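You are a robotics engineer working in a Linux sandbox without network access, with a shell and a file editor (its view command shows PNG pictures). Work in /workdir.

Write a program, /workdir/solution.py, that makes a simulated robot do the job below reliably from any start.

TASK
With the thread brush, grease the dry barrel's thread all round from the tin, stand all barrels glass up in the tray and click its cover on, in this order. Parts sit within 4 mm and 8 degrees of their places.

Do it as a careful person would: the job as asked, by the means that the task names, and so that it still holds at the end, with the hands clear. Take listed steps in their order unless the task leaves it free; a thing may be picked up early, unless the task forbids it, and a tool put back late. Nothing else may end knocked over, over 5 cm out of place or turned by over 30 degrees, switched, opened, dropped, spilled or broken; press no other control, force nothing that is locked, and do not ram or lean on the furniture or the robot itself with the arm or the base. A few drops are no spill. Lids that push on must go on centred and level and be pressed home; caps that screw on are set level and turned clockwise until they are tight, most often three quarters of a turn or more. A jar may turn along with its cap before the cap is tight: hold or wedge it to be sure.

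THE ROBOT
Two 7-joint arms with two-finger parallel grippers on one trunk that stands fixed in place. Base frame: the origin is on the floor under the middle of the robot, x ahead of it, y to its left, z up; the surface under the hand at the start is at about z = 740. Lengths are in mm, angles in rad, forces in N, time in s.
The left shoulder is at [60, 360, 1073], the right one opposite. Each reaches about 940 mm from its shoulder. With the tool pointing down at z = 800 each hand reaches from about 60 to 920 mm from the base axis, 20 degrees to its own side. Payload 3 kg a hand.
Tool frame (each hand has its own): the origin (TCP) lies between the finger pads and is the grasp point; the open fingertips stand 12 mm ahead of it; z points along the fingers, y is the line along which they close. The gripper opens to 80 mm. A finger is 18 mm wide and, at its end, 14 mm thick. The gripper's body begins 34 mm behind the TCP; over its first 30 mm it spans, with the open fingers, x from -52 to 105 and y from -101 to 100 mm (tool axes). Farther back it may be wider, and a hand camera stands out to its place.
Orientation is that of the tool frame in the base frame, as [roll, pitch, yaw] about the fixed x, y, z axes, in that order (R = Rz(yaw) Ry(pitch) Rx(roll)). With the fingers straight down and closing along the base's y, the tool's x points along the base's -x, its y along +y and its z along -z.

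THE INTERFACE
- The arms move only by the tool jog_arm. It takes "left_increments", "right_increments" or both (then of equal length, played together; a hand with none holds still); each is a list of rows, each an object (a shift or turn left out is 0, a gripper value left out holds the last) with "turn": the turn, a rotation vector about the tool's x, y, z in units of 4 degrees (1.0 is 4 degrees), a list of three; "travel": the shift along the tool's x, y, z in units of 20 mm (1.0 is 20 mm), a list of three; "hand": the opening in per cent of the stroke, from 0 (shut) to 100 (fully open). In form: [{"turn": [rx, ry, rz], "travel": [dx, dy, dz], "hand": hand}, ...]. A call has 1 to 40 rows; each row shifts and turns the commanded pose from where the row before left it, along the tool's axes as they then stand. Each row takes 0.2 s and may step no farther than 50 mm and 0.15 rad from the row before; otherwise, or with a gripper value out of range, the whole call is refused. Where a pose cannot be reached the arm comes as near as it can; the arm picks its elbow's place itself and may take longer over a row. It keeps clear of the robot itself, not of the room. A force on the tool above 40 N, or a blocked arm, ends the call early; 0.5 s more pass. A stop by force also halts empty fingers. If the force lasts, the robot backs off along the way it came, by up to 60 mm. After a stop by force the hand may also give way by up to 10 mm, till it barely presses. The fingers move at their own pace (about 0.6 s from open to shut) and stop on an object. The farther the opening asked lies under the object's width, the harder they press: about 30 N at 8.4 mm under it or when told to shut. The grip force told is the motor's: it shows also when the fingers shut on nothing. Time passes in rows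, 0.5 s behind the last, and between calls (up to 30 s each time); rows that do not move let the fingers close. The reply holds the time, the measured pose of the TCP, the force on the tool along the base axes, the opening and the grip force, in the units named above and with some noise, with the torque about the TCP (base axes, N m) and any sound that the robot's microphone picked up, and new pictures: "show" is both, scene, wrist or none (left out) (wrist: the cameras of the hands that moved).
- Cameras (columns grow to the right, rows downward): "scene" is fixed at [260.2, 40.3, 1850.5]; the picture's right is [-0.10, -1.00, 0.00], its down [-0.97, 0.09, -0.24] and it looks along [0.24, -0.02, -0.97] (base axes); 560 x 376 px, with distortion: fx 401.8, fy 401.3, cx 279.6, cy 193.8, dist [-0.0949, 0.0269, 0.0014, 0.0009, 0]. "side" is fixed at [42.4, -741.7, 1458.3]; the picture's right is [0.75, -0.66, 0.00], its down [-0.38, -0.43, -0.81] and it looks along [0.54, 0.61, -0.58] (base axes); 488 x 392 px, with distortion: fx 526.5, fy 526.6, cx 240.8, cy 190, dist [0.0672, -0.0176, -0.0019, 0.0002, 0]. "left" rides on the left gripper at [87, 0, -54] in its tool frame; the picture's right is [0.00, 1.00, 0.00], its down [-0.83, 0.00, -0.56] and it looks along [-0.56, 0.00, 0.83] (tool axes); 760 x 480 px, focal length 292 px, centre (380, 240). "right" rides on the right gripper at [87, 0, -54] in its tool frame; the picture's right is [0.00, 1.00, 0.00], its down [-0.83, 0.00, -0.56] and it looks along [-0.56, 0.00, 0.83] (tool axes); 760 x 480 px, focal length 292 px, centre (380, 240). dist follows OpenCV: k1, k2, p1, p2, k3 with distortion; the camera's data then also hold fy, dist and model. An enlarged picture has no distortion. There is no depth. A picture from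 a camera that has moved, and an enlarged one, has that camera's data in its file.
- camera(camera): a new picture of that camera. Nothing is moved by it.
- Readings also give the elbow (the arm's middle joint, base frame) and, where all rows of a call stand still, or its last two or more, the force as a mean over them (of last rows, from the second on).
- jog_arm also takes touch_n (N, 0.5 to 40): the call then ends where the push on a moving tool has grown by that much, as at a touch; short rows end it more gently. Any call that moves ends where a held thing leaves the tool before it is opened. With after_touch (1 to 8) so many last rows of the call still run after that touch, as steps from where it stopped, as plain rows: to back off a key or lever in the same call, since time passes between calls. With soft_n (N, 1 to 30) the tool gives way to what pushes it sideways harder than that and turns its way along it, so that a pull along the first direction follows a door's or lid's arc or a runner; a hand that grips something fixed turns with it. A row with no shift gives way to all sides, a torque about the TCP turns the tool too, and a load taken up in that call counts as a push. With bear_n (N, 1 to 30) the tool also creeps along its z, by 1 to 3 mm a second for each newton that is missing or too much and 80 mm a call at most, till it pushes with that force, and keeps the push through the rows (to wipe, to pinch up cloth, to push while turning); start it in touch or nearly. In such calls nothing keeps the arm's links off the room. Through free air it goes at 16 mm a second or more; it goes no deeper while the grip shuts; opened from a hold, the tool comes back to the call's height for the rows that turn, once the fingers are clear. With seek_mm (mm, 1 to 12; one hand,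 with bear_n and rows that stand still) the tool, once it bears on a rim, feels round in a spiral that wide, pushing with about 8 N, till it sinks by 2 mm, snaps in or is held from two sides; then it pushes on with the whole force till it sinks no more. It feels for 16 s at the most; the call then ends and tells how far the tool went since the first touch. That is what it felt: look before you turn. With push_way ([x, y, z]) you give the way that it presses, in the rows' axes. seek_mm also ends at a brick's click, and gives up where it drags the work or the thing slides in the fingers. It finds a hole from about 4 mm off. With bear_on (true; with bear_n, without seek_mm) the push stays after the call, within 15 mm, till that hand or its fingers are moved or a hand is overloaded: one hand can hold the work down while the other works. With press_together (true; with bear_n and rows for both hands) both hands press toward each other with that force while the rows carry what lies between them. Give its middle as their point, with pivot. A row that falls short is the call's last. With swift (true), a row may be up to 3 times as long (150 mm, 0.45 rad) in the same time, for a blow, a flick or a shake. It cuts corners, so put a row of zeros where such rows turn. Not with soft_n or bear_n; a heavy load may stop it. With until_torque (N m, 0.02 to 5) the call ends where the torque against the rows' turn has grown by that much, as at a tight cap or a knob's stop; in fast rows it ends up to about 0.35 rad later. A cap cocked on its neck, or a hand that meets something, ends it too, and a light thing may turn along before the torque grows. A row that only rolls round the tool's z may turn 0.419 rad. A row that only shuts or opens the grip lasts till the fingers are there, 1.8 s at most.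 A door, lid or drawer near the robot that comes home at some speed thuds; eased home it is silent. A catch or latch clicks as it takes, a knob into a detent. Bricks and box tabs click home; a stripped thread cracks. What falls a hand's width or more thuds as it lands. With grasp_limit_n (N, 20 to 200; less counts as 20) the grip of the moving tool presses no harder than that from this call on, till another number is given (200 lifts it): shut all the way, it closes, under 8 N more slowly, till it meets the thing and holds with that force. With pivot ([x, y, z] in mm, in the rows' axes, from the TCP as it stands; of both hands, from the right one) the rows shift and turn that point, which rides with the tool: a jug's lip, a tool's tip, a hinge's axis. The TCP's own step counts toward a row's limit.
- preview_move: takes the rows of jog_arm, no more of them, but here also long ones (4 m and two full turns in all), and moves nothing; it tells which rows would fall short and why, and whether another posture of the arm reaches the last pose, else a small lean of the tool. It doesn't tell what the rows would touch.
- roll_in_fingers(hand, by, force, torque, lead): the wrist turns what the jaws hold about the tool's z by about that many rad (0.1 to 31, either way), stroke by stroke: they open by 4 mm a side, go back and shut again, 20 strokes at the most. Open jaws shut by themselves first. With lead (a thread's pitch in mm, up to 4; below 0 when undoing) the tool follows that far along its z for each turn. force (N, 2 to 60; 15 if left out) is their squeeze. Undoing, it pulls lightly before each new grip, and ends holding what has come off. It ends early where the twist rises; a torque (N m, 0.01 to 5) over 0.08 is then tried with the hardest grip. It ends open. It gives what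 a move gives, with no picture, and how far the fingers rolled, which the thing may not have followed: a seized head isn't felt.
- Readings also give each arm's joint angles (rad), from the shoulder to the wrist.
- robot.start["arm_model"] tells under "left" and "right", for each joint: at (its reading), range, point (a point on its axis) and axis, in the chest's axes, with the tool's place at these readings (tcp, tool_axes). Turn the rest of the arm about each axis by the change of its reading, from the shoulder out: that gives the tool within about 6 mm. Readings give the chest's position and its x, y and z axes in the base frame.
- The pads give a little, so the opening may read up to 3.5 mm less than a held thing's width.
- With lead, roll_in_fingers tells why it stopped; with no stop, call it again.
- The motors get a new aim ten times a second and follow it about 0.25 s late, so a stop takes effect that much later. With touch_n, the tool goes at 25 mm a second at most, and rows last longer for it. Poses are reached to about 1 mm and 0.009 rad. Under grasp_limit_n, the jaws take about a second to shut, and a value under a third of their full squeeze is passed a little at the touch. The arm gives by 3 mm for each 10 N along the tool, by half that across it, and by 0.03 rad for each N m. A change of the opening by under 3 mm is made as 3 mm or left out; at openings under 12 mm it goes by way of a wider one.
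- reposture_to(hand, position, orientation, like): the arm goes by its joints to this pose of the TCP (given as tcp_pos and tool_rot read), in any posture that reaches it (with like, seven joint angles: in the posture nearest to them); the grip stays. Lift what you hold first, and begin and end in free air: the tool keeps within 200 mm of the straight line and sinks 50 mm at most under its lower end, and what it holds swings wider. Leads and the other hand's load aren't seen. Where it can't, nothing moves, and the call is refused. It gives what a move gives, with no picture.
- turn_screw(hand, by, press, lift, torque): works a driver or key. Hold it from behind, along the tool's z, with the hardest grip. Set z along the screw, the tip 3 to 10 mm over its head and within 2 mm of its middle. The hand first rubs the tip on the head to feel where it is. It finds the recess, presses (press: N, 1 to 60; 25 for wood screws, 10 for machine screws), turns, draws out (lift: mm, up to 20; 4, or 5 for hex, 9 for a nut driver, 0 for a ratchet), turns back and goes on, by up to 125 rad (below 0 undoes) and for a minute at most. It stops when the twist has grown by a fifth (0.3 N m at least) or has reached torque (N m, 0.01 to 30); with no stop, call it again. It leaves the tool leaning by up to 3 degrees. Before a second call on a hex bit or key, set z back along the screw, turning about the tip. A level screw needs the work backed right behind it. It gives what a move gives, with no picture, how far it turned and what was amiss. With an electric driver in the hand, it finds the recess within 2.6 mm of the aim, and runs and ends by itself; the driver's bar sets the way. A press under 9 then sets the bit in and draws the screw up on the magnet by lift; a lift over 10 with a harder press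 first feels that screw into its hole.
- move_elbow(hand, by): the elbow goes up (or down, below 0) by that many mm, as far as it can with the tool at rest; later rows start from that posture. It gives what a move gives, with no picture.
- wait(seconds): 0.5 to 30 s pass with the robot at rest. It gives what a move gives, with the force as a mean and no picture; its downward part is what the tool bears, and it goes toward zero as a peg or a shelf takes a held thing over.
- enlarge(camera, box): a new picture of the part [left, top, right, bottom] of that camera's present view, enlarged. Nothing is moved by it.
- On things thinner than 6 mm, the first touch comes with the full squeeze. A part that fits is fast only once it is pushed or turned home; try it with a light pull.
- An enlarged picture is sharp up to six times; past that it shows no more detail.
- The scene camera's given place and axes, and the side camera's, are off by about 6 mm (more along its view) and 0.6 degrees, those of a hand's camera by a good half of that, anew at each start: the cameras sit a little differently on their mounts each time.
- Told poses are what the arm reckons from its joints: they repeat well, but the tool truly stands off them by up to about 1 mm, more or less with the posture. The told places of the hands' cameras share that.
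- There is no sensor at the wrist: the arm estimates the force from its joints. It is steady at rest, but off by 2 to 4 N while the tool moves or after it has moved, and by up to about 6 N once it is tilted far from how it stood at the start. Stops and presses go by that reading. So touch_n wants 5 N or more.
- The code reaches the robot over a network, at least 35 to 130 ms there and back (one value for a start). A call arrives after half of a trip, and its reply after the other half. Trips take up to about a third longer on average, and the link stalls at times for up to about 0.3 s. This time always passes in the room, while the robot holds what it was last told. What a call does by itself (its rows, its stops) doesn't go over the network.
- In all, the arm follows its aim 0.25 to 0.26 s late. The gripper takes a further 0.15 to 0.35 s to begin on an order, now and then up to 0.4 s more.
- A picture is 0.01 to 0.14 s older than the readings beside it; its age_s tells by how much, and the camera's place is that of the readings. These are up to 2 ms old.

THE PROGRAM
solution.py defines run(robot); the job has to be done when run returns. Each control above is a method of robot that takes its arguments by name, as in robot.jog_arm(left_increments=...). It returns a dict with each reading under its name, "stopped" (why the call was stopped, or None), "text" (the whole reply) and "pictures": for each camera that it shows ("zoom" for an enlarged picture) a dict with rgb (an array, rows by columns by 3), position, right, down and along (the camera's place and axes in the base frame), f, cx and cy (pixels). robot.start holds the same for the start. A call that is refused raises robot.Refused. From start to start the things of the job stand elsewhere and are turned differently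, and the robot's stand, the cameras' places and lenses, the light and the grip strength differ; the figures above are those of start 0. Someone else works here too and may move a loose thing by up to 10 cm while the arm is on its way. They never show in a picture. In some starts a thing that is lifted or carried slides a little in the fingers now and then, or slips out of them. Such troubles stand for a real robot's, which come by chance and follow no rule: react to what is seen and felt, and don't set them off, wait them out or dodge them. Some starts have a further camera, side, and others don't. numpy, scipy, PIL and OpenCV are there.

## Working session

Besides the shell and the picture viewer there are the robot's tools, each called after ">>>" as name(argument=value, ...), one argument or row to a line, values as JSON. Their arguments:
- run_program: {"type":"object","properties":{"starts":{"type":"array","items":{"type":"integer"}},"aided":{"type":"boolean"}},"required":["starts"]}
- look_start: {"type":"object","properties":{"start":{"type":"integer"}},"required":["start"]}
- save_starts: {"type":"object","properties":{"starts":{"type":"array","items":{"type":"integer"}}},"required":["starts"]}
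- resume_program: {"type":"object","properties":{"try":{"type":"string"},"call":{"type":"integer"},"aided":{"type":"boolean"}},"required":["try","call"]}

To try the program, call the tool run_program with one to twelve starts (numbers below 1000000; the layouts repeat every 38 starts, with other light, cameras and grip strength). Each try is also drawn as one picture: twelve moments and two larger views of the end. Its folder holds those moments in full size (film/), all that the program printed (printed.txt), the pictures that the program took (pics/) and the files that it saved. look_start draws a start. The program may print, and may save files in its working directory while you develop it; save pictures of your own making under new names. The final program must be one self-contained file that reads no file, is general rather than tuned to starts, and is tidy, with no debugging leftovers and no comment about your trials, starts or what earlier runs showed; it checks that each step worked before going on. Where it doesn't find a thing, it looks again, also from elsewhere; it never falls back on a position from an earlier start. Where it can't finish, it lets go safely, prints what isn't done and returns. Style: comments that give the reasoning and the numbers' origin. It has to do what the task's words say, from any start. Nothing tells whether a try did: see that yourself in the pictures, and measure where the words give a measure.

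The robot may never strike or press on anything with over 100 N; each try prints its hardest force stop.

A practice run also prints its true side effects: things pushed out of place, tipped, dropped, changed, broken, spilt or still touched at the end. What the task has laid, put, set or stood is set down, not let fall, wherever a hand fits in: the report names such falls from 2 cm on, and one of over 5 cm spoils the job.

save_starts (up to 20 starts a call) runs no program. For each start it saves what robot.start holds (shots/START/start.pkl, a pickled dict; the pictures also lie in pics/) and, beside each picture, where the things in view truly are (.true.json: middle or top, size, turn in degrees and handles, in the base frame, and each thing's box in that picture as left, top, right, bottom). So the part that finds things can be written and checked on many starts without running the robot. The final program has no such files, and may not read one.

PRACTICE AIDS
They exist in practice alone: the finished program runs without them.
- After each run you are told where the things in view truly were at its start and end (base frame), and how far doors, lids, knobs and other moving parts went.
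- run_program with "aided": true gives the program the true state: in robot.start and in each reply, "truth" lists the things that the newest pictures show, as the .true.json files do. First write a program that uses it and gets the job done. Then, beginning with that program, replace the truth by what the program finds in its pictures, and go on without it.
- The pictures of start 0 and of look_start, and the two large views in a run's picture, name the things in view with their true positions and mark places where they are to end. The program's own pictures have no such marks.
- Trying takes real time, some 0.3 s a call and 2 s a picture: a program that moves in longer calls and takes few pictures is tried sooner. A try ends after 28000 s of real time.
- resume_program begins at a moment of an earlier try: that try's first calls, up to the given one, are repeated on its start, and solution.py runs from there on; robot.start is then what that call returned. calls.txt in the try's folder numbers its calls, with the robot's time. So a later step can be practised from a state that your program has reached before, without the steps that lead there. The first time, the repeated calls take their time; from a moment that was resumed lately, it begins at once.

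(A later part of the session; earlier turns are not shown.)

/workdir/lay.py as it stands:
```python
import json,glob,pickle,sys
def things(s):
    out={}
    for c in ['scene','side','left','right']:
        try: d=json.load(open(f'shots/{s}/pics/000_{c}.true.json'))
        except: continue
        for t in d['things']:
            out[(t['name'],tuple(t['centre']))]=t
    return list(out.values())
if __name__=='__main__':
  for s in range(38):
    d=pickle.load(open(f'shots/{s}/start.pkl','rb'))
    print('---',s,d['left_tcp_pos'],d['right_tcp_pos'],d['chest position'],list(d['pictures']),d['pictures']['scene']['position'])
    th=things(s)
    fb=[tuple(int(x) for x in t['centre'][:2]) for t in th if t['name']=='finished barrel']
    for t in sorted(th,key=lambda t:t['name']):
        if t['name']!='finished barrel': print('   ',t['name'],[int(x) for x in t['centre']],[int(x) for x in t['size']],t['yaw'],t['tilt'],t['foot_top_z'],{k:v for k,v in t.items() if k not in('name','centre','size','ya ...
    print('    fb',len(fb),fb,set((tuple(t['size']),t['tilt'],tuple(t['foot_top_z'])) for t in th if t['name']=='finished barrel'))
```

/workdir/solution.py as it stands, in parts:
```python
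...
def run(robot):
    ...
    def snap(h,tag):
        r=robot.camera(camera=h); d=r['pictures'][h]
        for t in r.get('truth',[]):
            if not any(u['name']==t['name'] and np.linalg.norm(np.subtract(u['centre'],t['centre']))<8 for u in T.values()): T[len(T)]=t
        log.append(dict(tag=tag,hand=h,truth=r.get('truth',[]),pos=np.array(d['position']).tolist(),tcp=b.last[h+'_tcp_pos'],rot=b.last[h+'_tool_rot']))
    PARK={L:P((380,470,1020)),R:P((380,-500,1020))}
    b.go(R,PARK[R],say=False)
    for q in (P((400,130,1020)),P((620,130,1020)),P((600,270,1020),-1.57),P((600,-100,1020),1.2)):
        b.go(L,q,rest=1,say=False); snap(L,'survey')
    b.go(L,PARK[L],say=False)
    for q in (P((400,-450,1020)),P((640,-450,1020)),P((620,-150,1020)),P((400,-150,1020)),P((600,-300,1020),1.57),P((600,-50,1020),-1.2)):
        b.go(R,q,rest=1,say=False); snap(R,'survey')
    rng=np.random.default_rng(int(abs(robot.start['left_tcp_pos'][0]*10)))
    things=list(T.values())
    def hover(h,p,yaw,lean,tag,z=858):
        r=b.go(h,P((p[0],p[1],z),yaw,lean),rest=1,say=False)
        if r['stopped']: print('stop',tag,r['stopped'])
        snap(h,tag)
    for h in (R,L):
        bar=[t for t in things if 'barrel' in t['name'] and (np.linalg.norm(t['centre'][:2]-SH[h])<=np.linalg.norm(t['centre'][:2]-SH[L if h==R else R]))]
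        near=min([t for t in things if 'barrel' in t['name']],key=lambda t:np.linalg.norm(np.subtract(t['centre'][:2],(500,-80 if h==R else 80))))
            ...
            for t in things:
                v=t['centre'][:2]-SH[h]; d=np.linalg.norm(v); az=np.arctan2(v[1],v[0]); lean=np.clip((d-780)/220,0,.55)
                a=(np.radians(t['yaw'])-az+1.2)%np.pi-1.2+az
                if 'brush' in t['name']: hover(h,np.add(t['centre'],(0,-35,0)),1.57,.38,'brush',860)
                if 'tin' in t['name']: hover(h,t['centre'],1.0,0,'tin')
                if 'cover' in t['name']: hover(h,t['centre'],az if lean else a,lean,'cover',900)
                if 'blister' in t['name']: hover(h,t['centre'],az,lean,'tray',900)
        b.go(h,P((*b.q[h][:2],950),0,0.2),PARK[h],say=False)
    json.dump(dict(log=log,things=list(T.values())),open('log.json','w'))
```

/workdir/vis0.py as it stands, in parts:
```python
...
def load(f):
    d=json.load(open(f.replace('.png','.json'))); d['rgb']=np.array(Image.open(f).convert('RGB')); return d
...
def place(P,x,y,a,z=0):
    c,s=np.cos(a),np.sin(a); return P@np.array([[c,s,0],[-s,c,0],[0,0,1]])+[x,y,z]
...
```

View /workdir/view/a.png

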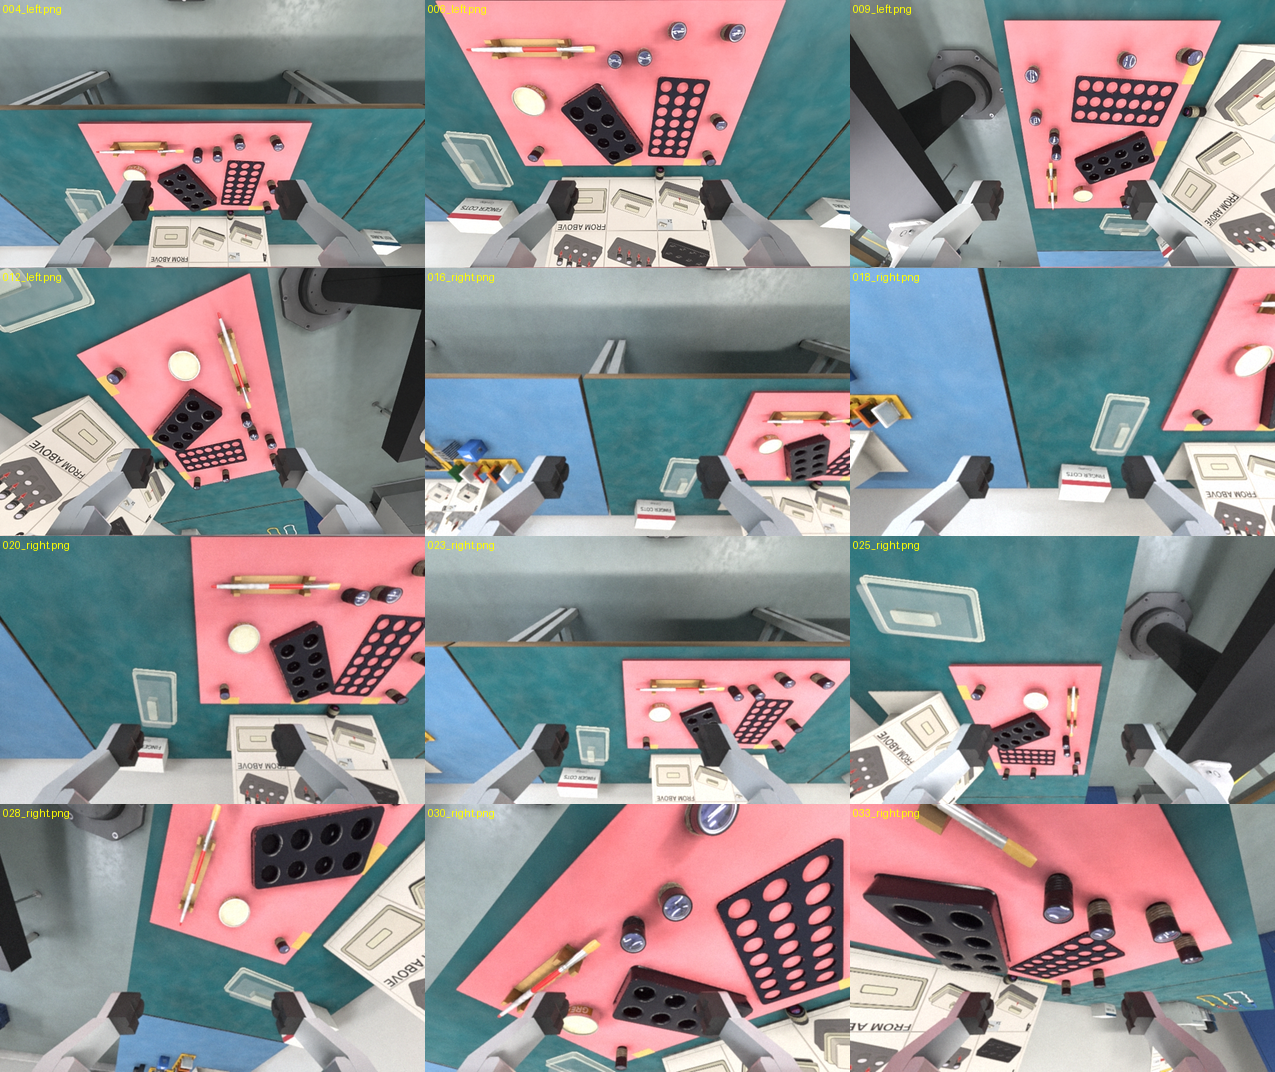

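```bash
mkdir -p /workdir/src; cd /workdir; cat > src/10_head.py <<'E'
import numpy as np
import cv2
from scipy.ndimage import map_coordinates
from scipy.optimize import least_squares
from scipy.spatial.transform import Rotation


class Trouble(Exception):
    """A step did not work; whoever catches this looks again and retries."""


def unit(v):
    v = np.asarray(v, float)
    return v / (np.linalg.norm(v, axis=-1, keepdims=True) + 1e-12)


def heading(angle):
    return np.array([np.cos(angle), np.sin(angle), 0.0])


def wrap(angle, period=2 * np.pi):
    return (angle + period / 2) % period - period / 2


def apart(a, b):
    """Distance in the plane of the bench."""
    return np.linalg.norm(np.asarray(a)[..., :2] - np.asarray(b)[..., :2], axis=-1)


UP = np.array([0.0, 0.0, 1.0])

E
cat > src/20_arm.py <<'E'
# --------------------------------------------------------------------------
# The arms
# --------------------------------------------------------------------------
# A pose is (x, y, z, yaw, lean, side). With all angles 0 the fingers point down and the camera
# is on the robot's side. Yaw gives the heading, the way that the camera looks; lean tips the
# fingers toward the heading. Yaw is never wrapped, since the wrist cannot turn for ever.
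FINGERS_DOWN = np.diag([-1.0, 1.0, -1.0])
CAMERA_AT = np.array([87.0, 0.0, -54.0])
CAMERA_AXES = np.array([[0, 1, 0], [-0.8272, 0, -0.5619], [-0.5619, 0, 0.8272]]).T


def pose(place, yaw=0.0, lean=0.0, side=0.0):
    return np.array([*place[:3], yaw, lean, side], float)


def axes(q):
    """The tool's axes (as columns) of one pose or of many."""
    return Rotation.from_euler('ZYX', np.asarray(q)[..., 3:] * [1, -1, 1]).as_matrix() @ FINGERS_DOWN


def moved(q, shift):
    return q + np.r_[shift, 0, 0, 0]


def at_height(q, z):
    return np.r_[q[:2], z, q[3:]]


def pose_for(point, in_tool, yaw, lean):
    """The pose that brings a point riding with the tool to the given place."""
    q = pose(point, yaw, lean)
    return moved(q, -axes(q) @ in_tool)


class Arm:
    def __init__(self, robot, name):
        self.robot, self.name, self.sign = robot, name, 1 if name == 'left' else -1
        self.shoulder = np.array([60.0, 360.0 * self.sign, 1073.0])
        self.park_pose = pose((380, 480 * self.sign, 1020))
        self.mount_error = np.zeros(6)
        self.reply = robot.start
        self.q = np.zeros(6)
        self.q = self.measured()

    def reading(self, what):
        return np.array(self.reply[f'{self.name}_{what}'], float)

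    def measured(self):
        turn = Rotation.from_euler('xyz', self.reading('tool_rot')).as_matrix() @ FINGERS_DOWN
        yaw, lean, side = Rotation.from_matrix(turn).as_euler('ZYX') * [1, -1, 1]
        return pose(self.reading('tcp_pos'), self.q[3] + wrap(yaw - self.q[3]), lean, side)

    def width(self):
        return float(self.reading('gripper_width'))

    def bearing(self, place):
        d = np.asarray(place)[..., :2] - self.shoulder[:2]
        return np.arctan2(d[..., 1], d[..., 0])

    def ease(self, qs):
        """How far inside the arm's range each pose lies: below 0 is out of it, 1 is comfortable.

        Link lengths are those of robot.start['arm_model']. The elbow is taken as straight above the
        line from shoulder to wrist; the arm picks its own, so preview_move has the last word."""
        qs = np.atleast_2d(qs)
        tool = axes(qs)
        z = tool[..., 2]
        flange = qs[:, :3] - 207 * z
        forearm = unit(flange - self.shoulder)
        for _ in range(4):
            out = unit(forearm - z * np.sum(forearm * z, 1, keepdims=True))
            line = flange - 88 * out - self.shoulder
            span = np.linalg.norm(line, axis=1)
            cosine = (span ** 2 + 392.8 ** 2 - 326.6 ** 2) / (2 * span * 392.8)
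            dip = (np.arccos(np.clip(cosine, -1, 1)) + 0.212)[:, None]
            line = unit(line)
            forearm = line * np.cos(dip) - unit(UP - line * line[:, 2:]) * np.sin(dip)
        bend = np.arctan2(np.sum(forearm * out, 1), np.sum(forearm * z, 1))
        roll = np.arctan2(np.sum(out * tool[..., 1], 1), -np.sum(out * tool[..., 0], 1))
        nominal = self.bearing(qs) - qs[:, 3]
        roll = self.sign * (nominal + wrap(roll - nominal))
        return np.min([(711 - span) / 25, (bend - 0.25) / 0.25, (3.5 - roll) / 0.4, (roll + 1.93) / 0.4,
                       (span - 250) / 50, np.ones(len(qs))], axis=0)

    def path(self, poses, step, turn):
        """Poses along straight legs, no farther apart than step mm and turn rad."""
        out, last = [], self.q
        for q in poses:
            d = q - last
            n = int(np.ceil(max(np.linalg.norm(d[:3]) / step, np.abs(d[3:]).sum() / turn, 1e-6)))
            out += [last + d * (i + 1) / n for i in range(n)]
            last = q
        return out

    def rows(self, path):
        rows = []
        for a, b in zip([self.q] + path, path):
            turn = Rotation.from_matrix(axes(a).T @ axes(b)).as_rotvec()
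            rows.append({'travel': (axes(a).T @ (b - a)[:3] / 20).tolist(), 'turn': (np.degrees(turn) / 4).tolist()})
        return rows

    def can_follow(self, *poses):
        rows = self.rows(self.path(poses, 250, 0.7))
        return 'every row is in reach' in self.robot.preview_move(**{self.name + '_increments': rows[:40]})['text']

    def go(self, *poses, opening=None, step=40, turn=0.14, rest=1, **options):
        """Move through the poses (opening in mm); returns whether the tool got there.

        Rows count from the commanded pose, not the measured one, so self.q keeps the former."""
        path = self.path(poses, step, turn)
        path += [path[-1] if path else self.q] * rest
        while path:
            part, path = path[:40], path[40:]
            rows = self.rows(part)
            if opening is not None:
                rows[0]['hand'] = opening / 0.8
            self.reply = self.robot.jog_arm(**{self.name + '_increments': rows}, **options)
            start, self.q = self.q, part[-1]
            if self.reply['stopped'] or 'out of reach' in self.reply['text']:
                self.q = start
                self.q = self.measured_near([start] + part)
                return False
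        return True

    def measured_near(self, path):
        """The measured pose, its yaw counted like that of the nearest pose of the path."""
        self.q = min(path, key=lambda q: np.linalg.norm(q[:3] - self.reading('tcp_pos')))
        return self.measured()

E
cat > src/dev_collect.py <<'E'
import json
def run(robot):
    L,R=Arm(robot,'left'),Arm(robot,'right')
    T=[]; log=[]
    def go(h,*q,**k):
        if not h.go(*q,**k): print('short',h.name,np.round(q[-1],2),h.ease(q[-1]).round(2),[l for l in h.reply['text'].split('\n') if 'reach' in l or 'stopped' in l])
    def snap(h,tag):
        r=robot.camera(camera=h.name); d=r['pictures'][h.name]
        for t in r.get('truth',[]):
            if not any(u['name']==t['name'] and np.linalg.norm(np.subtract(u['centre'],t['centre']))<8 for u in T): T.append(t)
        log.append(dict(tag=tag,hand=h.name,truth=r.get('truth',[]),pos=np.array(d['position']).tolist(),q=h.measured().tolist(),j=h.reading('joint angles').tolist(),ease=float(h.ease(h.q)[0])))
    go(R,R.park_pose); go(L,pose((400,0,1060))); snap(L,'first')
    br=[t for t in T+robot.start['truth'] if 'brush' in t['name']][0]['centre']; mx,my=br[0]+140,br[1]+145
    for h in (L,R):
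        s=h.sign
        for q in (pose((mx-70,my+100*s,990)),pose((mx-40,my+200*s,990),-s*1.57),pose((mx,my+110*s,990),-s*3.1)):
            go(h,q); snap(h,'survey')
        if h is R: go(h,pose((mx-70,my-380,990))); snap(h,'survey')
        go(h,h.park_pose)
    rng=np.random.default_rng(int(abs(robot.start['left_tcp_pos'][0]*10)))
    def hover(h,p,yaw,lean,tag,z=858):
        q=pose((p[0],p[1],z),yaw,lean)
        while h.ease(q)[0]<0 and q[4]<.6 and apart(q,h.shoulder)>700: q[4]+=.05
        def inner(q):
            d=q[:2]-h.shoulder[:2]; return pose((*(h.shoulder[:2]+d*min(1,700/np.linalg.norm(d))),max(q[2],880)),q[3])
        go(h,inner(h.q),inner(q),q); snap(h,tag)
    for h in (R,L):
        o=L if h is R else R
        B=[t for t in T if 'barrel' in t['name']]
        near=min(B,key=lambda t:apart(t['centre'],(520,120*h.sign))); az=h.bearing(near['centre'])
        for dy,lean in ((1.4,0.3),(-.3,0),(-2.8,-0.2)):
            hover(h,near['centre'],az+h.sign*dy,lean,'cal')
        for t in B:
            if apart(t['centre'],h.shoulder)<=apart(t['centre'],o.shoulder):
                hover(h,t['centre'],h.bearing(t['centre'])*.6+rng.uniform(-.3,.3),0,'barrel')
        if h is R:
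            for t in list(T):
                az=h.bearing(t['centre']); a=wrap(np.radians(t['yaw'])-az,np.pi)+az
                if 'brush' in t['name']: hover(h,np.add(t['centre'],(0,-35,0)),1.57,.38,'brush',860)
                if 'tin' in t['name']: hover(h,t['centre'],1.0,0,'tin')
                if 'cover' in t['name']: hover(h,t['centre'],az if apart(t['centre'],h.shoulder)>780 else a,0,'cover',900)
                if 'blister' in t['name']: hover(h,t['centre'],az,0,'tray',900)
        go(h,at_height(h.q,950),h.park_pose)
    json.dump(dict(log=log,things=T),open('log.json','w'))
E
cat > mk.sh <<'E'
#!/bin/bash
# usage: mk.sh [dev file]  -> builds solution.py
cd /workdir; cat src/[0-9]*.py > core.py
if [ -n "$1" ]; then cat core.py src/$1 > solution.py; else cp core.py solution.py; fi
python3 -m py_compile solution.py
E
chmod +x mk.sh; ./mk.sh dev_collect.py
python3 - <<'E'
import pickle,numpy as np
exec(open('/workdir/core.py').read())
class Rb: start=pickle.load(open('/workdir/shots/0/start.pkl','rb'))
for n in('left','right'):
    a=Arm(Rb,n); print(a.q.round(3),a.ease(a.q))
    for lean in (0,.26,.52,.78):
        r=np.arange(300,950,5.); qs=np.array([pose((60+x,a.shoulder[1],784),0,lean) for x in r]); ok=r[a.ease(qs)>0]; print(lean,ok.min(),ok.max())
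    ys=np.arange(-4.5,4.5,.05); ok=ys[a.ease(np.array([pose((600,a.shoulder[1],800),y) for y in ys]))>0]; print(ok.min(),ok.max())
E
```

```text
[ 5.8520e+02  3.6480e+02  1.0838e+03  1.0000e-03 -0.0000e+00  1.0000e-03] [1.]
0 450.0 790.0
0.26 670.0 840.0
0.52 830.0 870.0Traceback (most recent call last):
  File "<stdin>", line 7, in <module>
    return umr_minimum(a, axis, None, out, keepdims, initial, where)
ValueError: zero-size array to reduction operation minimum which has no identity
```

>>> run_program(
  starts=[43],
  aided=true,
)

```text
start 43: the program ran to its end; ended at 121 s after 61 calls; force stops 0; side effects: none; picture: runs/017_start43/film.png
truly, at the start (base frame, mm): thread brush middle [570.0, -45.0, 774.0], turned 90.0 degrees; dry barrel middle [586.0, 93.0, 770.0], turned -168.0 degrees; small blister tray middle [735.0, 59.0, 763.0], turned 30.0 degrees; finished barrel middle [816.0, 309.0, 770.0], turned -120.0 degrees; finished barrel middle [547.0, 280.0, 770.0], turned 54.0 degrees; finished barrel middle [545.0, 192.0, 770.0], turned 39.0 degrees; finished barrel middle [891.0, 194.0, 752.0], turned -90.0 degrees; finished barrel middle [582.0, 142.0, 770.0], turned 40.0 degrees; finished barrel middle [710.0, 304.0, 770.0], turned -87.0 degrees; finished barrel middle [800.0, -118.0, 770.0], turned -75.0 degrees; small clear cover middle [855.0, -300.0, 762.0], turned -7.0 degrees; grease tin middle [664.0, -86.0, 762.0], turned -111.0 degrees
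truly, at the end (base frame, mm): thread brush middle [570.0, -45.0, 774.0], turned 90.0 degrees; dry barrel middle [661.0, 121.0, 770.0], turned -154.0 degrees; small blister tray middle [735.0, 59.0, 763.0], turned 30.0 degrees; finished barrel middle [816.0, 309.0, 770.0], turned -120.0 degrees; finished barrel middle [547.0, 280.0, 770.0], turned 54.0 degrees; finished barrel middle [545.0, 192.0, 770.0], turned 39.0 degrees; finished barrel middle [891.0, 194.0, 752.0], turned -90.0 degrees; finished barrel middle [582.0, 142.0, 770.0], turned 40.0 degrees; finished barrel middle [710.0, 304.0, 770.0], turned -87.0 degrees; finished barrel middle [800.0, -118.0, 770.0], turned -75.0 degrees; small clear cover middle [855.0, -300.0, 762.0], turned -7.0 degrees
```

```bash
cd /workdir; cat runs/017_start43/printed.txt | cut -c1-250; python3 - <<'E'
import pickle,numpy as np,json
np.set_printoptions(suppress=True,precision=2,linewidth=150)
exec(open('/workdir/core.py').read())
from lay import things
L=json.load(open('runs/017_start43/log.json'))
for l in L['log']:
    d=[t['centre'] for t in l['truth'] if t['name']=='dry barrel']
    print(l['tag'],l['hand'][0],np.array(l['q'])[:5],np.array(l['j'])[2:],round(l['ease'],2),d)
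out=[]
for s in range(38):
    for t in things(s):
        c=np.array(t['centre'])
        if 'barrel' in t['name']:
            d=min(apart(c,(60,360)),apart(c,(60,-360)))
            if d>815: out.append((int(d),s,t['name'][:3],t['tilt'],c[:2].astype(int).tolist()))
print(sorted(out))
out=[]
for s in range(38):
    for t in things(s):
        c=np.array(t['centre'])
        if 'cover' in t['name']:
            d=apart(c,(60,-360))
            if d>760: out.append((int(d),s,int(wrap(t['yaw']-np.degrees(np.arctan2(c[1]+360,c[0]-60)),180))))
print(sorted(out))
E
```

```text
first l [ 400.5    0.3 1060.2   -0.    -0. ] [0.52 2.26 0.09 1.03 0.74] 1.0 [[586.0, 93.0, 770.0]]
survey l [641.3 200.1 990.1  -0.   -0. ] [ 0.25  1.96 -0.08  0.94  0.32] 1.0 [[586.0, 93.0, 770.0]]
survey l [670.8  300.2  989.9   -1.57  -0.  ] [ 0.36  1.91 -0.13  0.96 -1.39] 1.0 [[586.0, 93.0, 770.0]]
survey l [710.2 210.5 989.8  -3.1  -0. ] [ 0.58  1.67 -0.3   1.06 -2.69] 1.0 [[586.0, 93.0, 770.0]]
survey r [639.9   0.2 990.2  -0.   -0. ] [-0.02  1.6   0.01  1.06  0.55] 1.0 [[586.0, 93.0, 770.0]]
survey r [ 670.8  -100.3   990.      1.57   -0.  ] [ 0.18  1.7  -0.09  1.02 -1.11] 1.0 [[586.0, 93.0, 770.0]]
survey r [710.7 -10.  990.3   3.1  -0. ] [ 0.43  1.26 -0.3   1.21 -2.46] 1.0 [[586.0, 93.0, 770.0]]
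survey r [ 640.9 -281.   990.2    0.     0. ] [-0.04  2.03  0.01  0.91  0.12] 1.0 [[586.0, 93.0, 770.0]]
cal r [586.1   93.   857.9   -0.68   0.3 ] [ 0.03  1.63 -0.44  0.83  1.75] 0.48 [[639.0, 113.0, 770.0]]
cal r [586.4   92.3  857.7    1.01   0.  ] [ 0.47  1.6  -0.42  0.88 -0.07] 1.0 [[661.0, 121.0, 770.0]]
cal r [586.2   92.9  857.5    3.51  -0.2 ] [ 0.81  1.72 -0.97  0.78 -2.22] 1.0 [[661.0, 121.0, 770.0]]
barrel r [ 800.2  -117.5   857.2     0.15   -0.  ] [ 0.24  1.03 -0.23  1.1   0.26] 0.82 [[661.0, 121.0, 770.0]]
brush r [570.1  -80.   859.8    1.57   0.38] [ 0.85  2.21 -0.19  0.4  -1.1 ] 1.0 [[661.0, 121.0, 770.0]]
tray r [734.8   59.2  900.1    0.56  -0.  ] [ 0.34  0.82 -0.31  1.27  0.1 ] 0.15 [[661.0, 121.0, 770.0]]
cover r [ 855.2  -299.5   899.1     0.08   -0.  ] [ 0.2   0.78 -0.18  1.27  0.06] 0.04 [[661.0, 121.0, 770.0]]
tin r [664.3 -85.5 858.    1.   -0. ] [ 0.44  1.75 -0.37  0.81 -0.35] 1.0 [[661.0, 121.0, 770.0]]
cal l [582.5  141.8  857.9    1.01   0.3 ] [ 0.58  2.13 -0.85  0.76  2.08] 0.12 [[661.0, 121.0, 770.0]]
cal l [582.  142.3 857.8  -0.7   0. ] [ 0.97  2.12 -0.8   0.79  0.22] 1.0 [[661.0, 121.0, 770.0]]
cal l [582.2  141.9  858.4   -3.19  -0.2 ] [ 1.23  2.18 -1.36  0.88 -1.94] 0.28 [[661.0, 121.0, 770.0]]
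barrel l [586.    93.2  858.4   -0.15   0.  ] [ 0.86  2.03 -0.71  0.78  0.78] 1.0 [[661.0, 121.0, 770.0]]
barrel l [817.6  308.2  858.4   -0.32   0.  ] [ 0.72  1.18 -0.69  1.13  0.04] 1.0 [[661.0, 121.0, 770.0]]
barrel l [547.5  280.6  858.1   -0.27  -0.  ] [ 0.99  2.38 -0.65  0.61  0.34] 0.99 [[661.0, 121.0, 770.0]]
barrel l [545.6  191.8  857.5   -0.33  -0.  ] [ 0.98  2.31 -0.7   0.66  0.49] 1.0 [[661.0, 121.0, 770.0]]
barrel l [891.7  193.3  858.4    0.02   0.29] [ 0.61  0.81 -0.76  0.94  0.48] 0.24 [[661.0, 121.0, 770.0]]
barrel l [581.6  141.8  858.4   -0.46  -0.  ] [ 0.93  2.12 -0.75  0.77  0.43] 1.0 [[661.0, 121.0, 770.0]]
barrel l [711.2  304.   858.3   -0.13  -0.  ] [ 0.79  1.77 -0.69  0.89  0.37] 1.0 [[661.0, 121.0, 770.0]]
barrel l [639.1  112.2  858.3   -0.06   0.  ] [ 0.81  1.87 -0.7   0.85  0.77] 1.0 [[661.0, 121.0, 770.0]]
barrel l [661.7  121.   857.6   -0.47  -0.  ] [ 0.85  1.78 -0.76  0.92  0.36] 1.0 [[661.0, 121.0, 770.0]]
[(816, 17, 'fin', 0, [795, -5]), (817, 18, 'fin', 0, [852, -157]), (823, 24, 'fin', 0, [830, 67]), (823, 35, 'fin', 90, [835, 83]), (826, 16, 'fin', 0, [827, -51]), (832, 18, 'fin', 0, [855, 112]), (834, 30, 'fin', 0, [882, 215]), (839, 20, 'fin', 0, [835, -37]), (842, 14, 'fin', 90, [885, 187]), (847, 5, 'fin', 90, [891, 194]), (850, 6, 'fin', 0, [840, -20]), (860, 17, 'fin', 0, [845, -8]), (867, 16, 'fin', 0, [854, 11]), (894, 15, 'fin', 0, [901, 55])]
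[(766, 18, -24), (767, 14, 14), (797, 5, -11), (852, 20, 57)]
```

>>> run_program(
  starts=[42,52,67,73,47,64,71,53,58,60],
  aided=true,
)

```text
start 42: the program ran to its end; ended at 103 s after 57 calls; force stops 0; side effects: none; picture: runs/018_start42/film.png
truly, at the start (base frame, mm): thread brush middle [470.0, -245.0, 774.0], turned 90.0 degrees; dry barrel middle [447.0, -48.0, 770.0], turned 58.0 degrees; small blister tray middle [631.0, -184.0, 763.0], turned 65.0 degrees; finished barrel middle [442.0, 9.0, 770.0], turned 70.0 degrees; finished barrel middle [504.0, -95.0, 770.0], turned -116.0 degrees; finished barrel middle [718.0, 77.0, 770.0], turned -109.0 degrees; finished barrel middle [758.0, -233.0, 770.0], turned -131.0 degrees; finished barrel middle [589.0, 184.0, 752.0], turned -177.0 degrees; finished barrel middle [509.0, -22.0, 770.0], turned -67.0 degrees; finished barrel middle [663.0, 117.0, 770.0], turned 170.0 degrees; small clear cover middle [509.0, -467.0, 762.0], turned -8.0 degrees; grease tin middle [590.0, -347.0, 762.0], turned -93.0 degrees; lot hole plate middle [625.0, 15.0, 754.0], turned -94.0 degrees
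truly, at the end (base frame, mm): thread brush middle [470.0, -245.0, 774.0], turned 90.0 degrees; dry barrel middle [447.0, -48.0, 770.0], turned 58.0 degrees; small blister tray middle [631.0, -184.0, 763.0], turned 65.0 degrees; finished barrel middle [442.0, 9.0, 770.0], turned 70.0 degrees; finished barrel middle [504.0, -95.0, 770.0], turned -116.0 degrees; finished barrel middle [718.0, 77.0, 770.0], turned -109.0 degrees; finished barrel middle [758.0, -233.0, 770.0], turned -131.0 degrees; finished barrel middle [589.0, 184.0, 752.0], turned -177.0 degrees; finished barrel middle [509.0, -22.0, 770.0], turned -67.0 degrees; finished barrel middle [663.0, 117.0, 770.0], turned 170.0 degrees; small clear cover middle [509.0, -467.0, 762.0], turned -8.0 degrees; grease tin middle [590.0, -347.0, 762.0], turned -93.0 degrees

start 52: the program ran to its end; ended at 113 s after 57 calls; force stops 0; side effects: none; picture: runs/018_start52/film.png
truly, at the start (base frame, mm): thread brush middle [570.0, -45.0, 774.0], turned 90.0 degrees; dry barrel middle [783.0, 4.0, 770.0], turned -127.0 degrees; small blister tray middle [765.0, -156.0, 763.0], turned 72.0 degrees; finished barrel middle [684.0, 304.0, 770.0], turned 161.0 degrees; finished barrel middle [885.0, 188.0, 752.0], turned -88.0 degrees; finished barrel middle [770.0, 320.0, 770.0], turned 149.0 degrees; finished barrel middle [555.0, 112.0, 770.0], turned -171.0 degrees; finished barrel middle [727.0, 6.0, 770.0], turned -150.0 degrees; finished barrel middle [724.0, 109.0, 770.0], turned -35.0 degrees; finished barrel middle [804.0, 110.0, 770.0], turned -140.0 degrees; small clear cover middle [827.0, -384.0, 762.0], turned -167.0 degrees; lot hole plate middle [725.0, 215.0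, 754.0], turned -94.0 degrees; grease tin middle [634.0, -117.0, 762.0], turned -93.0 degrees
truly, at the end (base frame, mm): thread brush middle [570.0, -45.0, 774.0], turned 90.0 degrees; dry barrel middle [783.0, 4.0, 770.0], turned -127.0 degrees; small blister tray middle [765.0, -156.0, 763.0], turned 72.0 degrees; finished barrel middle [684.0, 304.0, 770.0], turned 161.0 degrees; finished barrel middle [885.0, 188.0, 752.0], turned -88.0 degrees; finished barrel middle [770.0, 320.0, 770.0], turned 149.0 degrees; finished barrel middle [555.0, 112.0, 770.0], turned -171.0 degrees; finished barrel middle [727.0, 6.0, 770.0], turned -150.0 degrees; finished barrel middle [724.0, 109.0, 770.0], turned -35.0 degrees; finished barrel middle [804.0, 110.0, 770.0], turned -140.0 degrees; small clear cover middle [827.0, -384.0, 762.0], turned -167.0 degrees

start 67: the program ran to its end; ended at 110 s after 57 calls; force stops 0; side effects: none; picture: runs/018_start67/film.png
truly, at the start (base frame, mm): thread brush middle [520.0, -95.0, 774.0], turned 90.0 degrees; dry barrel middle [608.0, -40.0, 770.0], turned 8.0 degrees; small blister tray middle [743.0, -24.0, 763.0], turned -81.0 degrees; finished barrel middle [842.0, 161.0, 752.0], turned 91.0 degrees; finished barrel middle [520.0, 103.0, 770.0], turned 136.0 degrees; finished barrel middle [487.0, -163.0, 770.0], turned -85.0 degrees; finished barrel middle [766.0, 255.0, 770.0], turned 150.0 degrees; finished barrel middle [729.0, -183.0, 770.0], turned 67.0 degrees; finished barrel middle [515.0, 217.0, 770.0], turned 32.0 degrees; finished barrel middle [593.0, 256.0, 770.0], turned 176.0 degrees; small clear cover middle [619.0, -365.0, 762.0], turned -161.0 degrees; lot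 hole plate middle [675.0, 165.0, 754.0], turned -94.0 degrees; grease tin middle [591.0, -122.0, 762.0], turned -92.0 degrees
truly, at the end (base frame, mm): thread brush middle [520.0, -95.0, 774.0], turned 90.0 degrees; dry barrel middle [608.0, -40.0, 770.0], turned 8.0 degrees; small blister tray middle [743.0, -24.0, 763.0], turned -81.0 degrees; finished barrel middle [842.0, 161.0, 752.0], turned 91.0 degrees; finished barrel middle [520.0, 103.0, 770.0], turned 136.0 degrees; finished barrel middle [487.0, -163.0, 770.0], turned -85.0 degrees; finished barrel middle [766.0, 255.0, 770.0], turned 150.0 degrees; finished barrel middle [729.0, -183.0, 770.0], turned 67.0 degrees; finished barrel middle [515.0, 217.0, 770.0], turned 32.0 degrees; finished barrel middle [593.0, 256.0, 770.0], turned 176.0 degrees; small clear cover middle [619.0, -365.0, 762.0], turned -161.0 degrees

start 73: the program ran to its end; ended at 108 s after 57 calls; force stops 0; side effects: none; picture: runs/018_start73/film.png
truly, at the start (base frame, mm): thread brush middle [520.0, -195.0, 774.0], turned 90.0 degrees; dry barrel middle [589.0, -275.0, 770.0], turned 173.0 degrees; small blister tray middle [771.0, -119.0, 763.0], turned -92.0 degrees; finished barrel middle [666.0, 163.0, 770.0], turned 139.0 degrees; finished barrel middle [631.0, -30.0, 770.0], turned 78.0 degrees; finished barrel middle [515.0, 57.0, 770.0], turned -106.0 degrees; finished barrel middle [835.0, 83.0, 752.0], turned 92.0 degrees; finished barrel middle [633.0, -175.0, 770.0], turned -177.0 degrees; finished barrel middle [746.0, 163.0, 770.0], turned -138.0 degrees; finished barrel middle [797.0, 177.0, 770.0], turned -14.0 degrees; small clear cover middle [741.0, -489.0,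 762.0], turned 155.0 degrees; grease tin middle [674.0, -267.0, 762.0], turned -84.0 degrees; lot hole plate middle [675.0, 65.0, 754.0], turned -94.0 degrees
truly, at the end (base frame, mm): thread brush middle [520.0, -195.0, 774.0], turned 90.0 degrees; dry barrel middle [589.0, -275.0, 770.0], turned 173.0 degrees; small blister tray middle [771.0, -119.0, 763.0], turned -92.0 degrees; finished barrel middle [666.0, 163.0, 770.0], turned 139.0 degrees; finished barrel middle [631.0, -30.0, 770.0], turned 78.0 degrees; finished barrel middle [515.0, 57.0, 770.0], turned -106.0 degrees; finished barrel middle [835.0, 83.0, 752.0], turned 92.0 degrees; finished barrel middle [633.0, -175.0, 770.0], turned -177.0 degrees; finished barrel middle [746.0, 163.0, 770.0], turned -138.0 degrees; finished barrel middle [797.0, 177.0, 770.0], turned -14.0 degrees; small clear cover middle [741.0, -489.0, 762.0], turned 155.0 degrees; grease tin middle [674.0, -267.0, 762.0], turned -84.0 degrees

start 47: the program ran to its end; ended at 109 s after 57 calls; force stops 0; side effects: none; picture: runs/018_start47/film.png
truly, at the start (base frame, mm): thread brush middle [520.0, -195.0, 774.0], turned 90.0 degrees; dry barrel middle [743.0, -354.0, 758.0], turned 139.0 degrees; small blister tray middle [690.0, -145.0, 763.0], turned -90.0 degrees; finished barrel middle [594.0, -57.0, 770.0], turned 41.0 degrees; finished barrel middle [653.0, -14.0, 770.0], turned -170.0 degrees; finished barrel middle [766.0, 176.0, 770.0], turned -46.0 degrees; finished barrel middle [617.0, 177.0, 770.0], turned -106.0 degrees; finished barrel middle [500.0, 142.0, 770.0], turned -135.0 degrees; finished barrel middle [501.0, 88.0, 770.0], turned 144.0 degrees; finished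 barrel middle [749.0, -282.0, 770.0], turned 29.0 degrees; small clear cover middle [635.0, -489.0, 762.0], turned 151.0 degrees; grease tin middle [587.0, -275.0, 762.0], turned -81.0 degrees; lot hole plate middle [675.0, 65.0, 754.0], turned -94.0 degrees
truly, at the end (base frame, mm): thread brush middle [520.0, -195.0, 774.0], turned 90.0 degrees; dry barrel middle [743.0, -354.0, 758.0], turned 139.0 degrees; small blister tray middle [690.0, -145.0, 763.0], turned -90.0 degrees; finished barrel middle [594.0, -57.0, 770.0], turned 41.0 degrees; finished barrel middle [653.0, -14.0, 770.0], turned -170.0 degrees; finished barrel middle [766.0, 176.0, 770.0], turned -46.0 degrees; finished barrel middle [617.0, 177.0, 770.0], turned -106.0 degrees; finished barrel middle [500.0, 142.0, 770.0], turned -135.0 degrees; finished barrel middle [501.0, 88.0, 770.0], turned 144.0 degrees; finished barrel middle [749.0, -282.0, 770.0], turned 29.0 degrees; small clear cover middle [635.0, -489.0, 762.0], turned 151.0 degrees; grease tin middle [587.0, -275.0, 762.0], turned -81.0 degrees

start 64: the program ran to its end; ended at 108 s after 57 calls; force stops 0; side effects: none; picture: runs/018_start64/film.png
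truly, at the start (base frame, mm): thread brush middle [520.0, -195.0, 774.0], turned 90.0 degrees; dry barrel middle [593.0, -189.0, 770.0], turned -103.0 degrees; small blister tray middle [712.0, -193.0, 763.0], turned -90.0 degrees; finished barrel middle [439.0, -189.0, 758.0], turned -1.0 degrees; finished barrel middle [594.0, -120.0, 770.0], turned -6.0 degrees; finished barrel middle [698.0, -48.0, 770.0], turned 34.0 degrees; finished barrel middle [538.0, 90.0, 770.0], turned -178.0 degrees; finished barrel middle [529.0, -18.0, 770.0], turned -171.0 degrees; finished barrel middle [527.0, 151.0, 770.0], turned 154.0 degrees; finished barrel middle [732.0, 156.0, 770.0], turned 53.0 degrees; small clear cover middle [702.0, -470.0, 762.0], turned 177.0 degrees; grease tin middle [580.0, -283.0, 762.0], turned -105.0 degrees; lot hole plate middle [675.0, 65.0, 754.0], turned -94.0 degrees
truly, at the end (base frame, mm): thread brush middle [520.0, -195.0, 774.0], turned 90.0 degrees; dry barrel middle [593.0, -189.0, 770.0], turned -103.0 degrees; small blister tray middle [712.0, -193.0, 763.0], turned -90.0 degrees; finished barrel middle [439.0, -189.0, 758.0], turned -1.0 degrees; finished barrel middle [594.0, -120.0, 770.0], turned -6.0 degrees; finished barrel middle [698.0, -48.0, 770.0], turned 34.0 degrees; finished barrel middle [538.0, 90.0, 770.0], turned -178.0 degrees; finished barrel middle [529.0, -18.0, 770.0], turned -171.0 degrees; finished barrel middle [527.0, 151.0, 770.0], turned 154.0 degrees; finished barrel middle [732.0, 156.0, 770.0], turned 53.0 degrees; small clear cover middle [702.0, -470.0, 762.0], turned 177.0 degrees; grease tin middle [580.0, -283.0, 762.0], turned -105.0 degrees

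start 71: the program ran to its end; ended at 111 s after 57 calls; force stops 0; side effects: none; picture: runs/018_start71/film.png
truly, at the start (base frame, mm): thread brush middle [470.0, -245.0, 774.0], turned 90.0 degrees; dry barrel middle [663.0, 116.0, 770.0], turned 1.0 degrees; small blister tray middle [674.0, -192.0, 763.0], turned 173.0 degrees; finished barrel middle [452.0, -68.0, 770.0], turned -19.0 degrees; finished barrel middle [521.0, -194.0, 770.0], turned -49.0 degrees; finished barrel middle [387.0, -171.0, 758.0], turned -55.0 degrees; finished barrel middle [683.0, -82.0, 770.0], turned 55.0 degrees; finished barrel middle [726.0, 98.0, 770.0], turned -101.0 degrees; finished barrel middle [479.0, 87.0, 770.0], turned 122.0 degrees; finished barrel middle [520.0, -69.0, 770.0], turned -125.0 degrees; small clear cover middle [767.0, -554.0, 762.0], turned -134.0 degrees; grease tin middle [616.0, -307.0, 762.0], turned -82.0 degrees; lot hole plate middle [625.0, 15.0, 754.0], turned -94.0 degrees
truly, at the end (base frame, mm): thread brush middle [470.0, -245.0, 774.0], turned 90.0 degrees; dry barrel middle [663.0, 116.0, 770.0], turned 1.0 degrees; small blister tray middle [674.0, -192.0, 763.0], turned 173.0 degrees; finished barrel middle [452.0, -68.0, 770.0], turned -19.0 degrees; finished barrel middle [521.0, -194.0, 770.0], turned -49.0 degrees; finished barrel middle [387.0, -171.0, 758.0], turned -55.0 degrees; finished barrel middle [683.0, -82.0, 770.0], turned 55.0 degrees; finished barrel middle [726.0, 98.0, 770.0], turned -101.0 degrees; finished barrel middle [479.0, 87.0, 770.0], turned 122.0 degrees; finished barrel middle [520.0, -69.0, 770.0], turned -125.0 degrees; small clear cover middle [767.0, -554.0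, 762.0], turned -134.0 degrees; grease tin middle [616.0, -307.0, 762.0], turned -82.0 degrees

start 53: the program ran to its end; ended at 110 s after 57 calls; force stops 0; side effects: none; picture: runs/018_start53/film.png
truly, at the start (base frame, mm): thread brush middle [620.0, -95.0, 774.0], turned 90.0 degrees; dry barrel middle [711.0, 62.0, 770.0], turned 47.0 degrees; small blister tray middle [766.0, -50.0, 763.0], turned 18.0 degrees; finished barrel middle [559.0, -127.0, 770.0], turned -31.0 degrees; finished barrel middle [812.0, 72.0, 770.0], turned 42.0 degrees; finished barrel middle [901.0, 55.0, 770.0], turned 85.0 degrees; finished barrel middle [620.0, 186.0, 770.0], turned 120.0 degrees; finished barrel middle [775.0, 272.0, 770.0], turned 111.0 degrees; finished barrel middle [869.0, 274.0, 770.0], turned -131.0 degrees; finished barrel middle [718.0, 271.0, 770.0], turned -166.0 degrees; small clear cover middle [721.0, -438.0, 762.0], turned 54.0 degrees; grease tin middle [691.0, -185.0, 762.0], turned -94.0 degrees; lot hole plate middle [775.0, 165.0, 754.0], turned -94.0 degrees
truly, at the end (base frame, mm): thread brush middle [620.0, -95.0, 774.0], turned 90.0 degrees; dry barrel middle [711.0, 62.0, 770.0], turned 47.0 degrees; small blister tray middle [766.0, -50.0, 763.0], turned 18.0 degrees; finished barrel middle [559.0, -127.0, 770.0], turned -31.0 degrees; finished barrel middle [812.0, 72.0, 770.0], turned 42.0 degrees; finished barrel middle [901.0, 55.0, 770.0], turned 85.0 degrees; finished barrel middle [620.0, 186.0, 770.0], turned 120.0 degrees; finished barrel middle [775.0, 272.0, 770.0], turned 111.0 degrees; finished barrel middle [869.0, 274.0, 770.0], turned -131.0 degrees; finished barrel middle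 [718.0, 271.0, 770.0], turned -166.0 degrees; small clear cover middle [721.0, -438.0, 762.0], turned 54.0 degrees

start 58: the program ran to its end; ended at 110 s after 57 calls; force stops 0; side effects: none; picture: runs/018_start58/film.png
truly, at the start (base frame, mm): thread brush middle [570.0, -195.0, 774.0], turned 90.0 degrees; dry barrel middle [558.0, -19.0, 770.0], turned -160.0 degrees; small blister tray middle [738.0, -118.0, 763.0], turned -92.0 degrees; finished barrel middle [515.0, -100.0, 770.0], turned -130.0 degrees; finished barrel middle [625.0, -92.0, 770.0], turned -53.0 degrees; finished barrel middle [734.0, -264.0, 770.0], turned 65.0 degrees; finished barrel middle [562.0, 47.0, 770.0], turned 32.0 degrees; finished barrel middle [835.0, -37.0, 770.0], turned -54.0 degrees; finished barrel middle [780.0, 157.0, 770.0], turned 127.0 degrees; finished barrel middle [644.0, -28.0, 770.0], turned -41.0 degrees; small clear cover middle [898.0, -517.0, 762.0], turned -133.0 degrees; grease tin middle [635.0, -282.0, 762.0], turned -106.0 degrees; lot hole plate middle [725.0, 65.0, 754.0], turned -94.0 degrees
truly, at the end (base frame, mm): thread brush middle [570.0, -195.0, 774.0], turned 90.0 degrees; dry barrel middle [558.0, -19.0, 770.0], turned -160.0 degrees; small blister tray middle [738.0, -118.0, 763.0], turned -92.0 degrees; finished barrel middle [515.0, -100.0, 770.0], turned -130.0 degrees; finished barrel middle [625.0, -92.0, 770.0], turned -53.0 degrees; finished barrel middle [734.0, -264.0, 770.0], turned 65.0 degrees; finished barrel middle [562.0, 47.0, 770.0], turned 32.0 degrees; finished barrel middle [835.0, -37.0, 770.0], turned -54.0 degrees; finished barrel middle [780.0, 157.0, 770.0], turned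 127.0 degrees; finished barrel middle [644.0, -28.0, 770.0], turned -41.0 degrees; small clear cover middle [898.0, -517.0, 762.0], turned -133.0 degrees; grease tin middle [635.0, -282.0, 762.0], turned -106.0 degrees

start 60: the program ran to its end; ended at 103 s after 57 calls; force stops 0; side effects: none; picture: runs/018_start60/film.png
truly, at the start (base frame, mm): thread brush middle [470.0, -145.0, 774.0], turned 90.0 degrees; dry barrel middle [690.0, -243.0, 770.0], turned -109.0 degrees; small blister tray middle [641.0, -73.0, 763.0], turned -93.0 degrees; finished barrel middle [439.0, -79.0, 770.0], turned 83.0 degrees; finished barrel middle [556.0, -116.0, 770.0], turned -172.0 degrees; finished barrel middle [508.0, -73.0, 770.0], turned 80.0 degrees; finished barrel middle [715.0, 207.0, 770.0], turned -89.0 degrees; finished barrel middle [586.0, 217.0, 770.0], turned 47.0 degrees; finished barrel middle [667.0, 211.0, 770.0], turned -15.0 degrees; finished barrel middle [539.0, -18.0, 770.0], turned 66.0 degrees; small clear cover middle [625.0, -385.0, 762.0], turned 3.0 degrees; grease tin middle [609.0, -241.0, 762.0], turned -80.0 degrees; lot hole plate middle [625.0, 115.0, 754.0], turned -94.0 degrees
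truly, at the end (base frame, mm): thread brush middle [470.0, -145.0, 774.0], turned 90.0 degrees; dry barrel middle [690.0, -243.0, 770.0], turned -109.0 degrees; small blister tray middle [641.0, -73.0, 763.0], turned -93.0 degrees; finished barrel middle [439.0, -79.0, 770.0], turned 83.0 degrees; finished barrel middle [556.0, -116.0, 770.0], turned -172.0 degrees; finished barrel middle [508.0, -73.0, 770.0], turned 80.0 degrees; finished barrel middle [715.0, 207.0, 770.0], turned -89.0 degrees; finished barrel middle [586.0, 217.0, 770.0], turned 47.0 degrees; finished barrel middle [667.0, 211.0, 770.0], turned -15.0 degrees; finished barrel middle [539.0, -18.0, 770.0], turned 66.0 degrees; small clear cover middle [625.0, -385.0, 762.0], turned 3.0 degrees; grease tin middle [609.0, -241.0, 762.0], turned -80.0 degrees
```

```bash
cd /workdir; cat runs/018_*/printed.txt | cut -c1-330; cat > data.py <<'E'
import json,glob,numpy as np
from PIL import Image
np.set_printoptions(suppress=True,precision=2,linewidth=170)
def load(f):
    d=json.load(open(f.replace('.png','.json'))); d['rgb']=np.array(Image.open(f).convert('RGB')); d['file']=f; return d
def runs(): return sorted(glob.glob('runs/017_start*')+glob.glob('runs/018_start*'))
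def shots(run):
    L=json.load(open(run+'/log.json')); fs=[f for f in sorted(glob.glob(run+'/pics/*.png')) if '/000_' not in f]
    out=[]
    for l in L['log']:
        for f in fs:
            if np.allclose(json.load(open(f.replace('.png','.json')))['position'],l['pos'],atol=.06): fs.remove(f); d=load(f); d.update(l); out.append(d); break
    return out,L['things']
def proj(c,P):
    d=np.array(P,float)-c['position']; z=d@c['along']
    return np.stack([c['cx']+c['f']*(d@c['right'])/z, c['cy']+c['f']*(d@c['down'])/z],-1)
def crop(c,P,half,size=120):
    u=proj(c,P); w=half*c['f']/((np.array(P)-c['position'])@c['along'])
    return Image.fromarray(c['rgb']).crop([int(round(x)) for x in (u[0]-w,u[1]-w,u[0]+w,u[1]+w)]).resize((size,size),Image.BICUBIC)
def grid(ims,cols,out='view/a.png'):
    w,h=ims[0].size; S=Image.new('RGB',(w*cols,h*((len(ims)+cols-1)//cols)))
    for i,im in enumerate(ims): S.paste(im,((i%cols)*w,(i//cols)*h))
    S.save(out)
E
python3 - <<'E'
from data import *
ims=[]
for r in runs():
    S,T=shots(r)
    ly=[t for t in T if t['tilt']==90 and 'barrel' in t['name']]
    if ly:
        p=ly[0]['centre']
        vs=[s for s in S if s['hand']=='left' and (s['tag']=='survey' or (s['tag']=='barrel' and np.linalg.norm(np.subtract(s['q'][:2],p[:2]))<10))]
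        ims+=[crop(s,p,45,150) for s in vs[:4]]
        d=[t for t in T if t['name']=='dry barrel'][0]['centre']; f=[t for t in T if t['name']=='finished barrel' and t['tilt']==0][0]['centre']
        for p in (d,f):
            ims+=[crop(S[1],p,32,150)]+[crop(s,p,32,150) for s in S if s['tag']=='barrel' and np.linalg.norm(np.subtract(s['q'][:2],p[:2]))<10][:1]
grid(ims,8)
E
```

```text
(no output)
```

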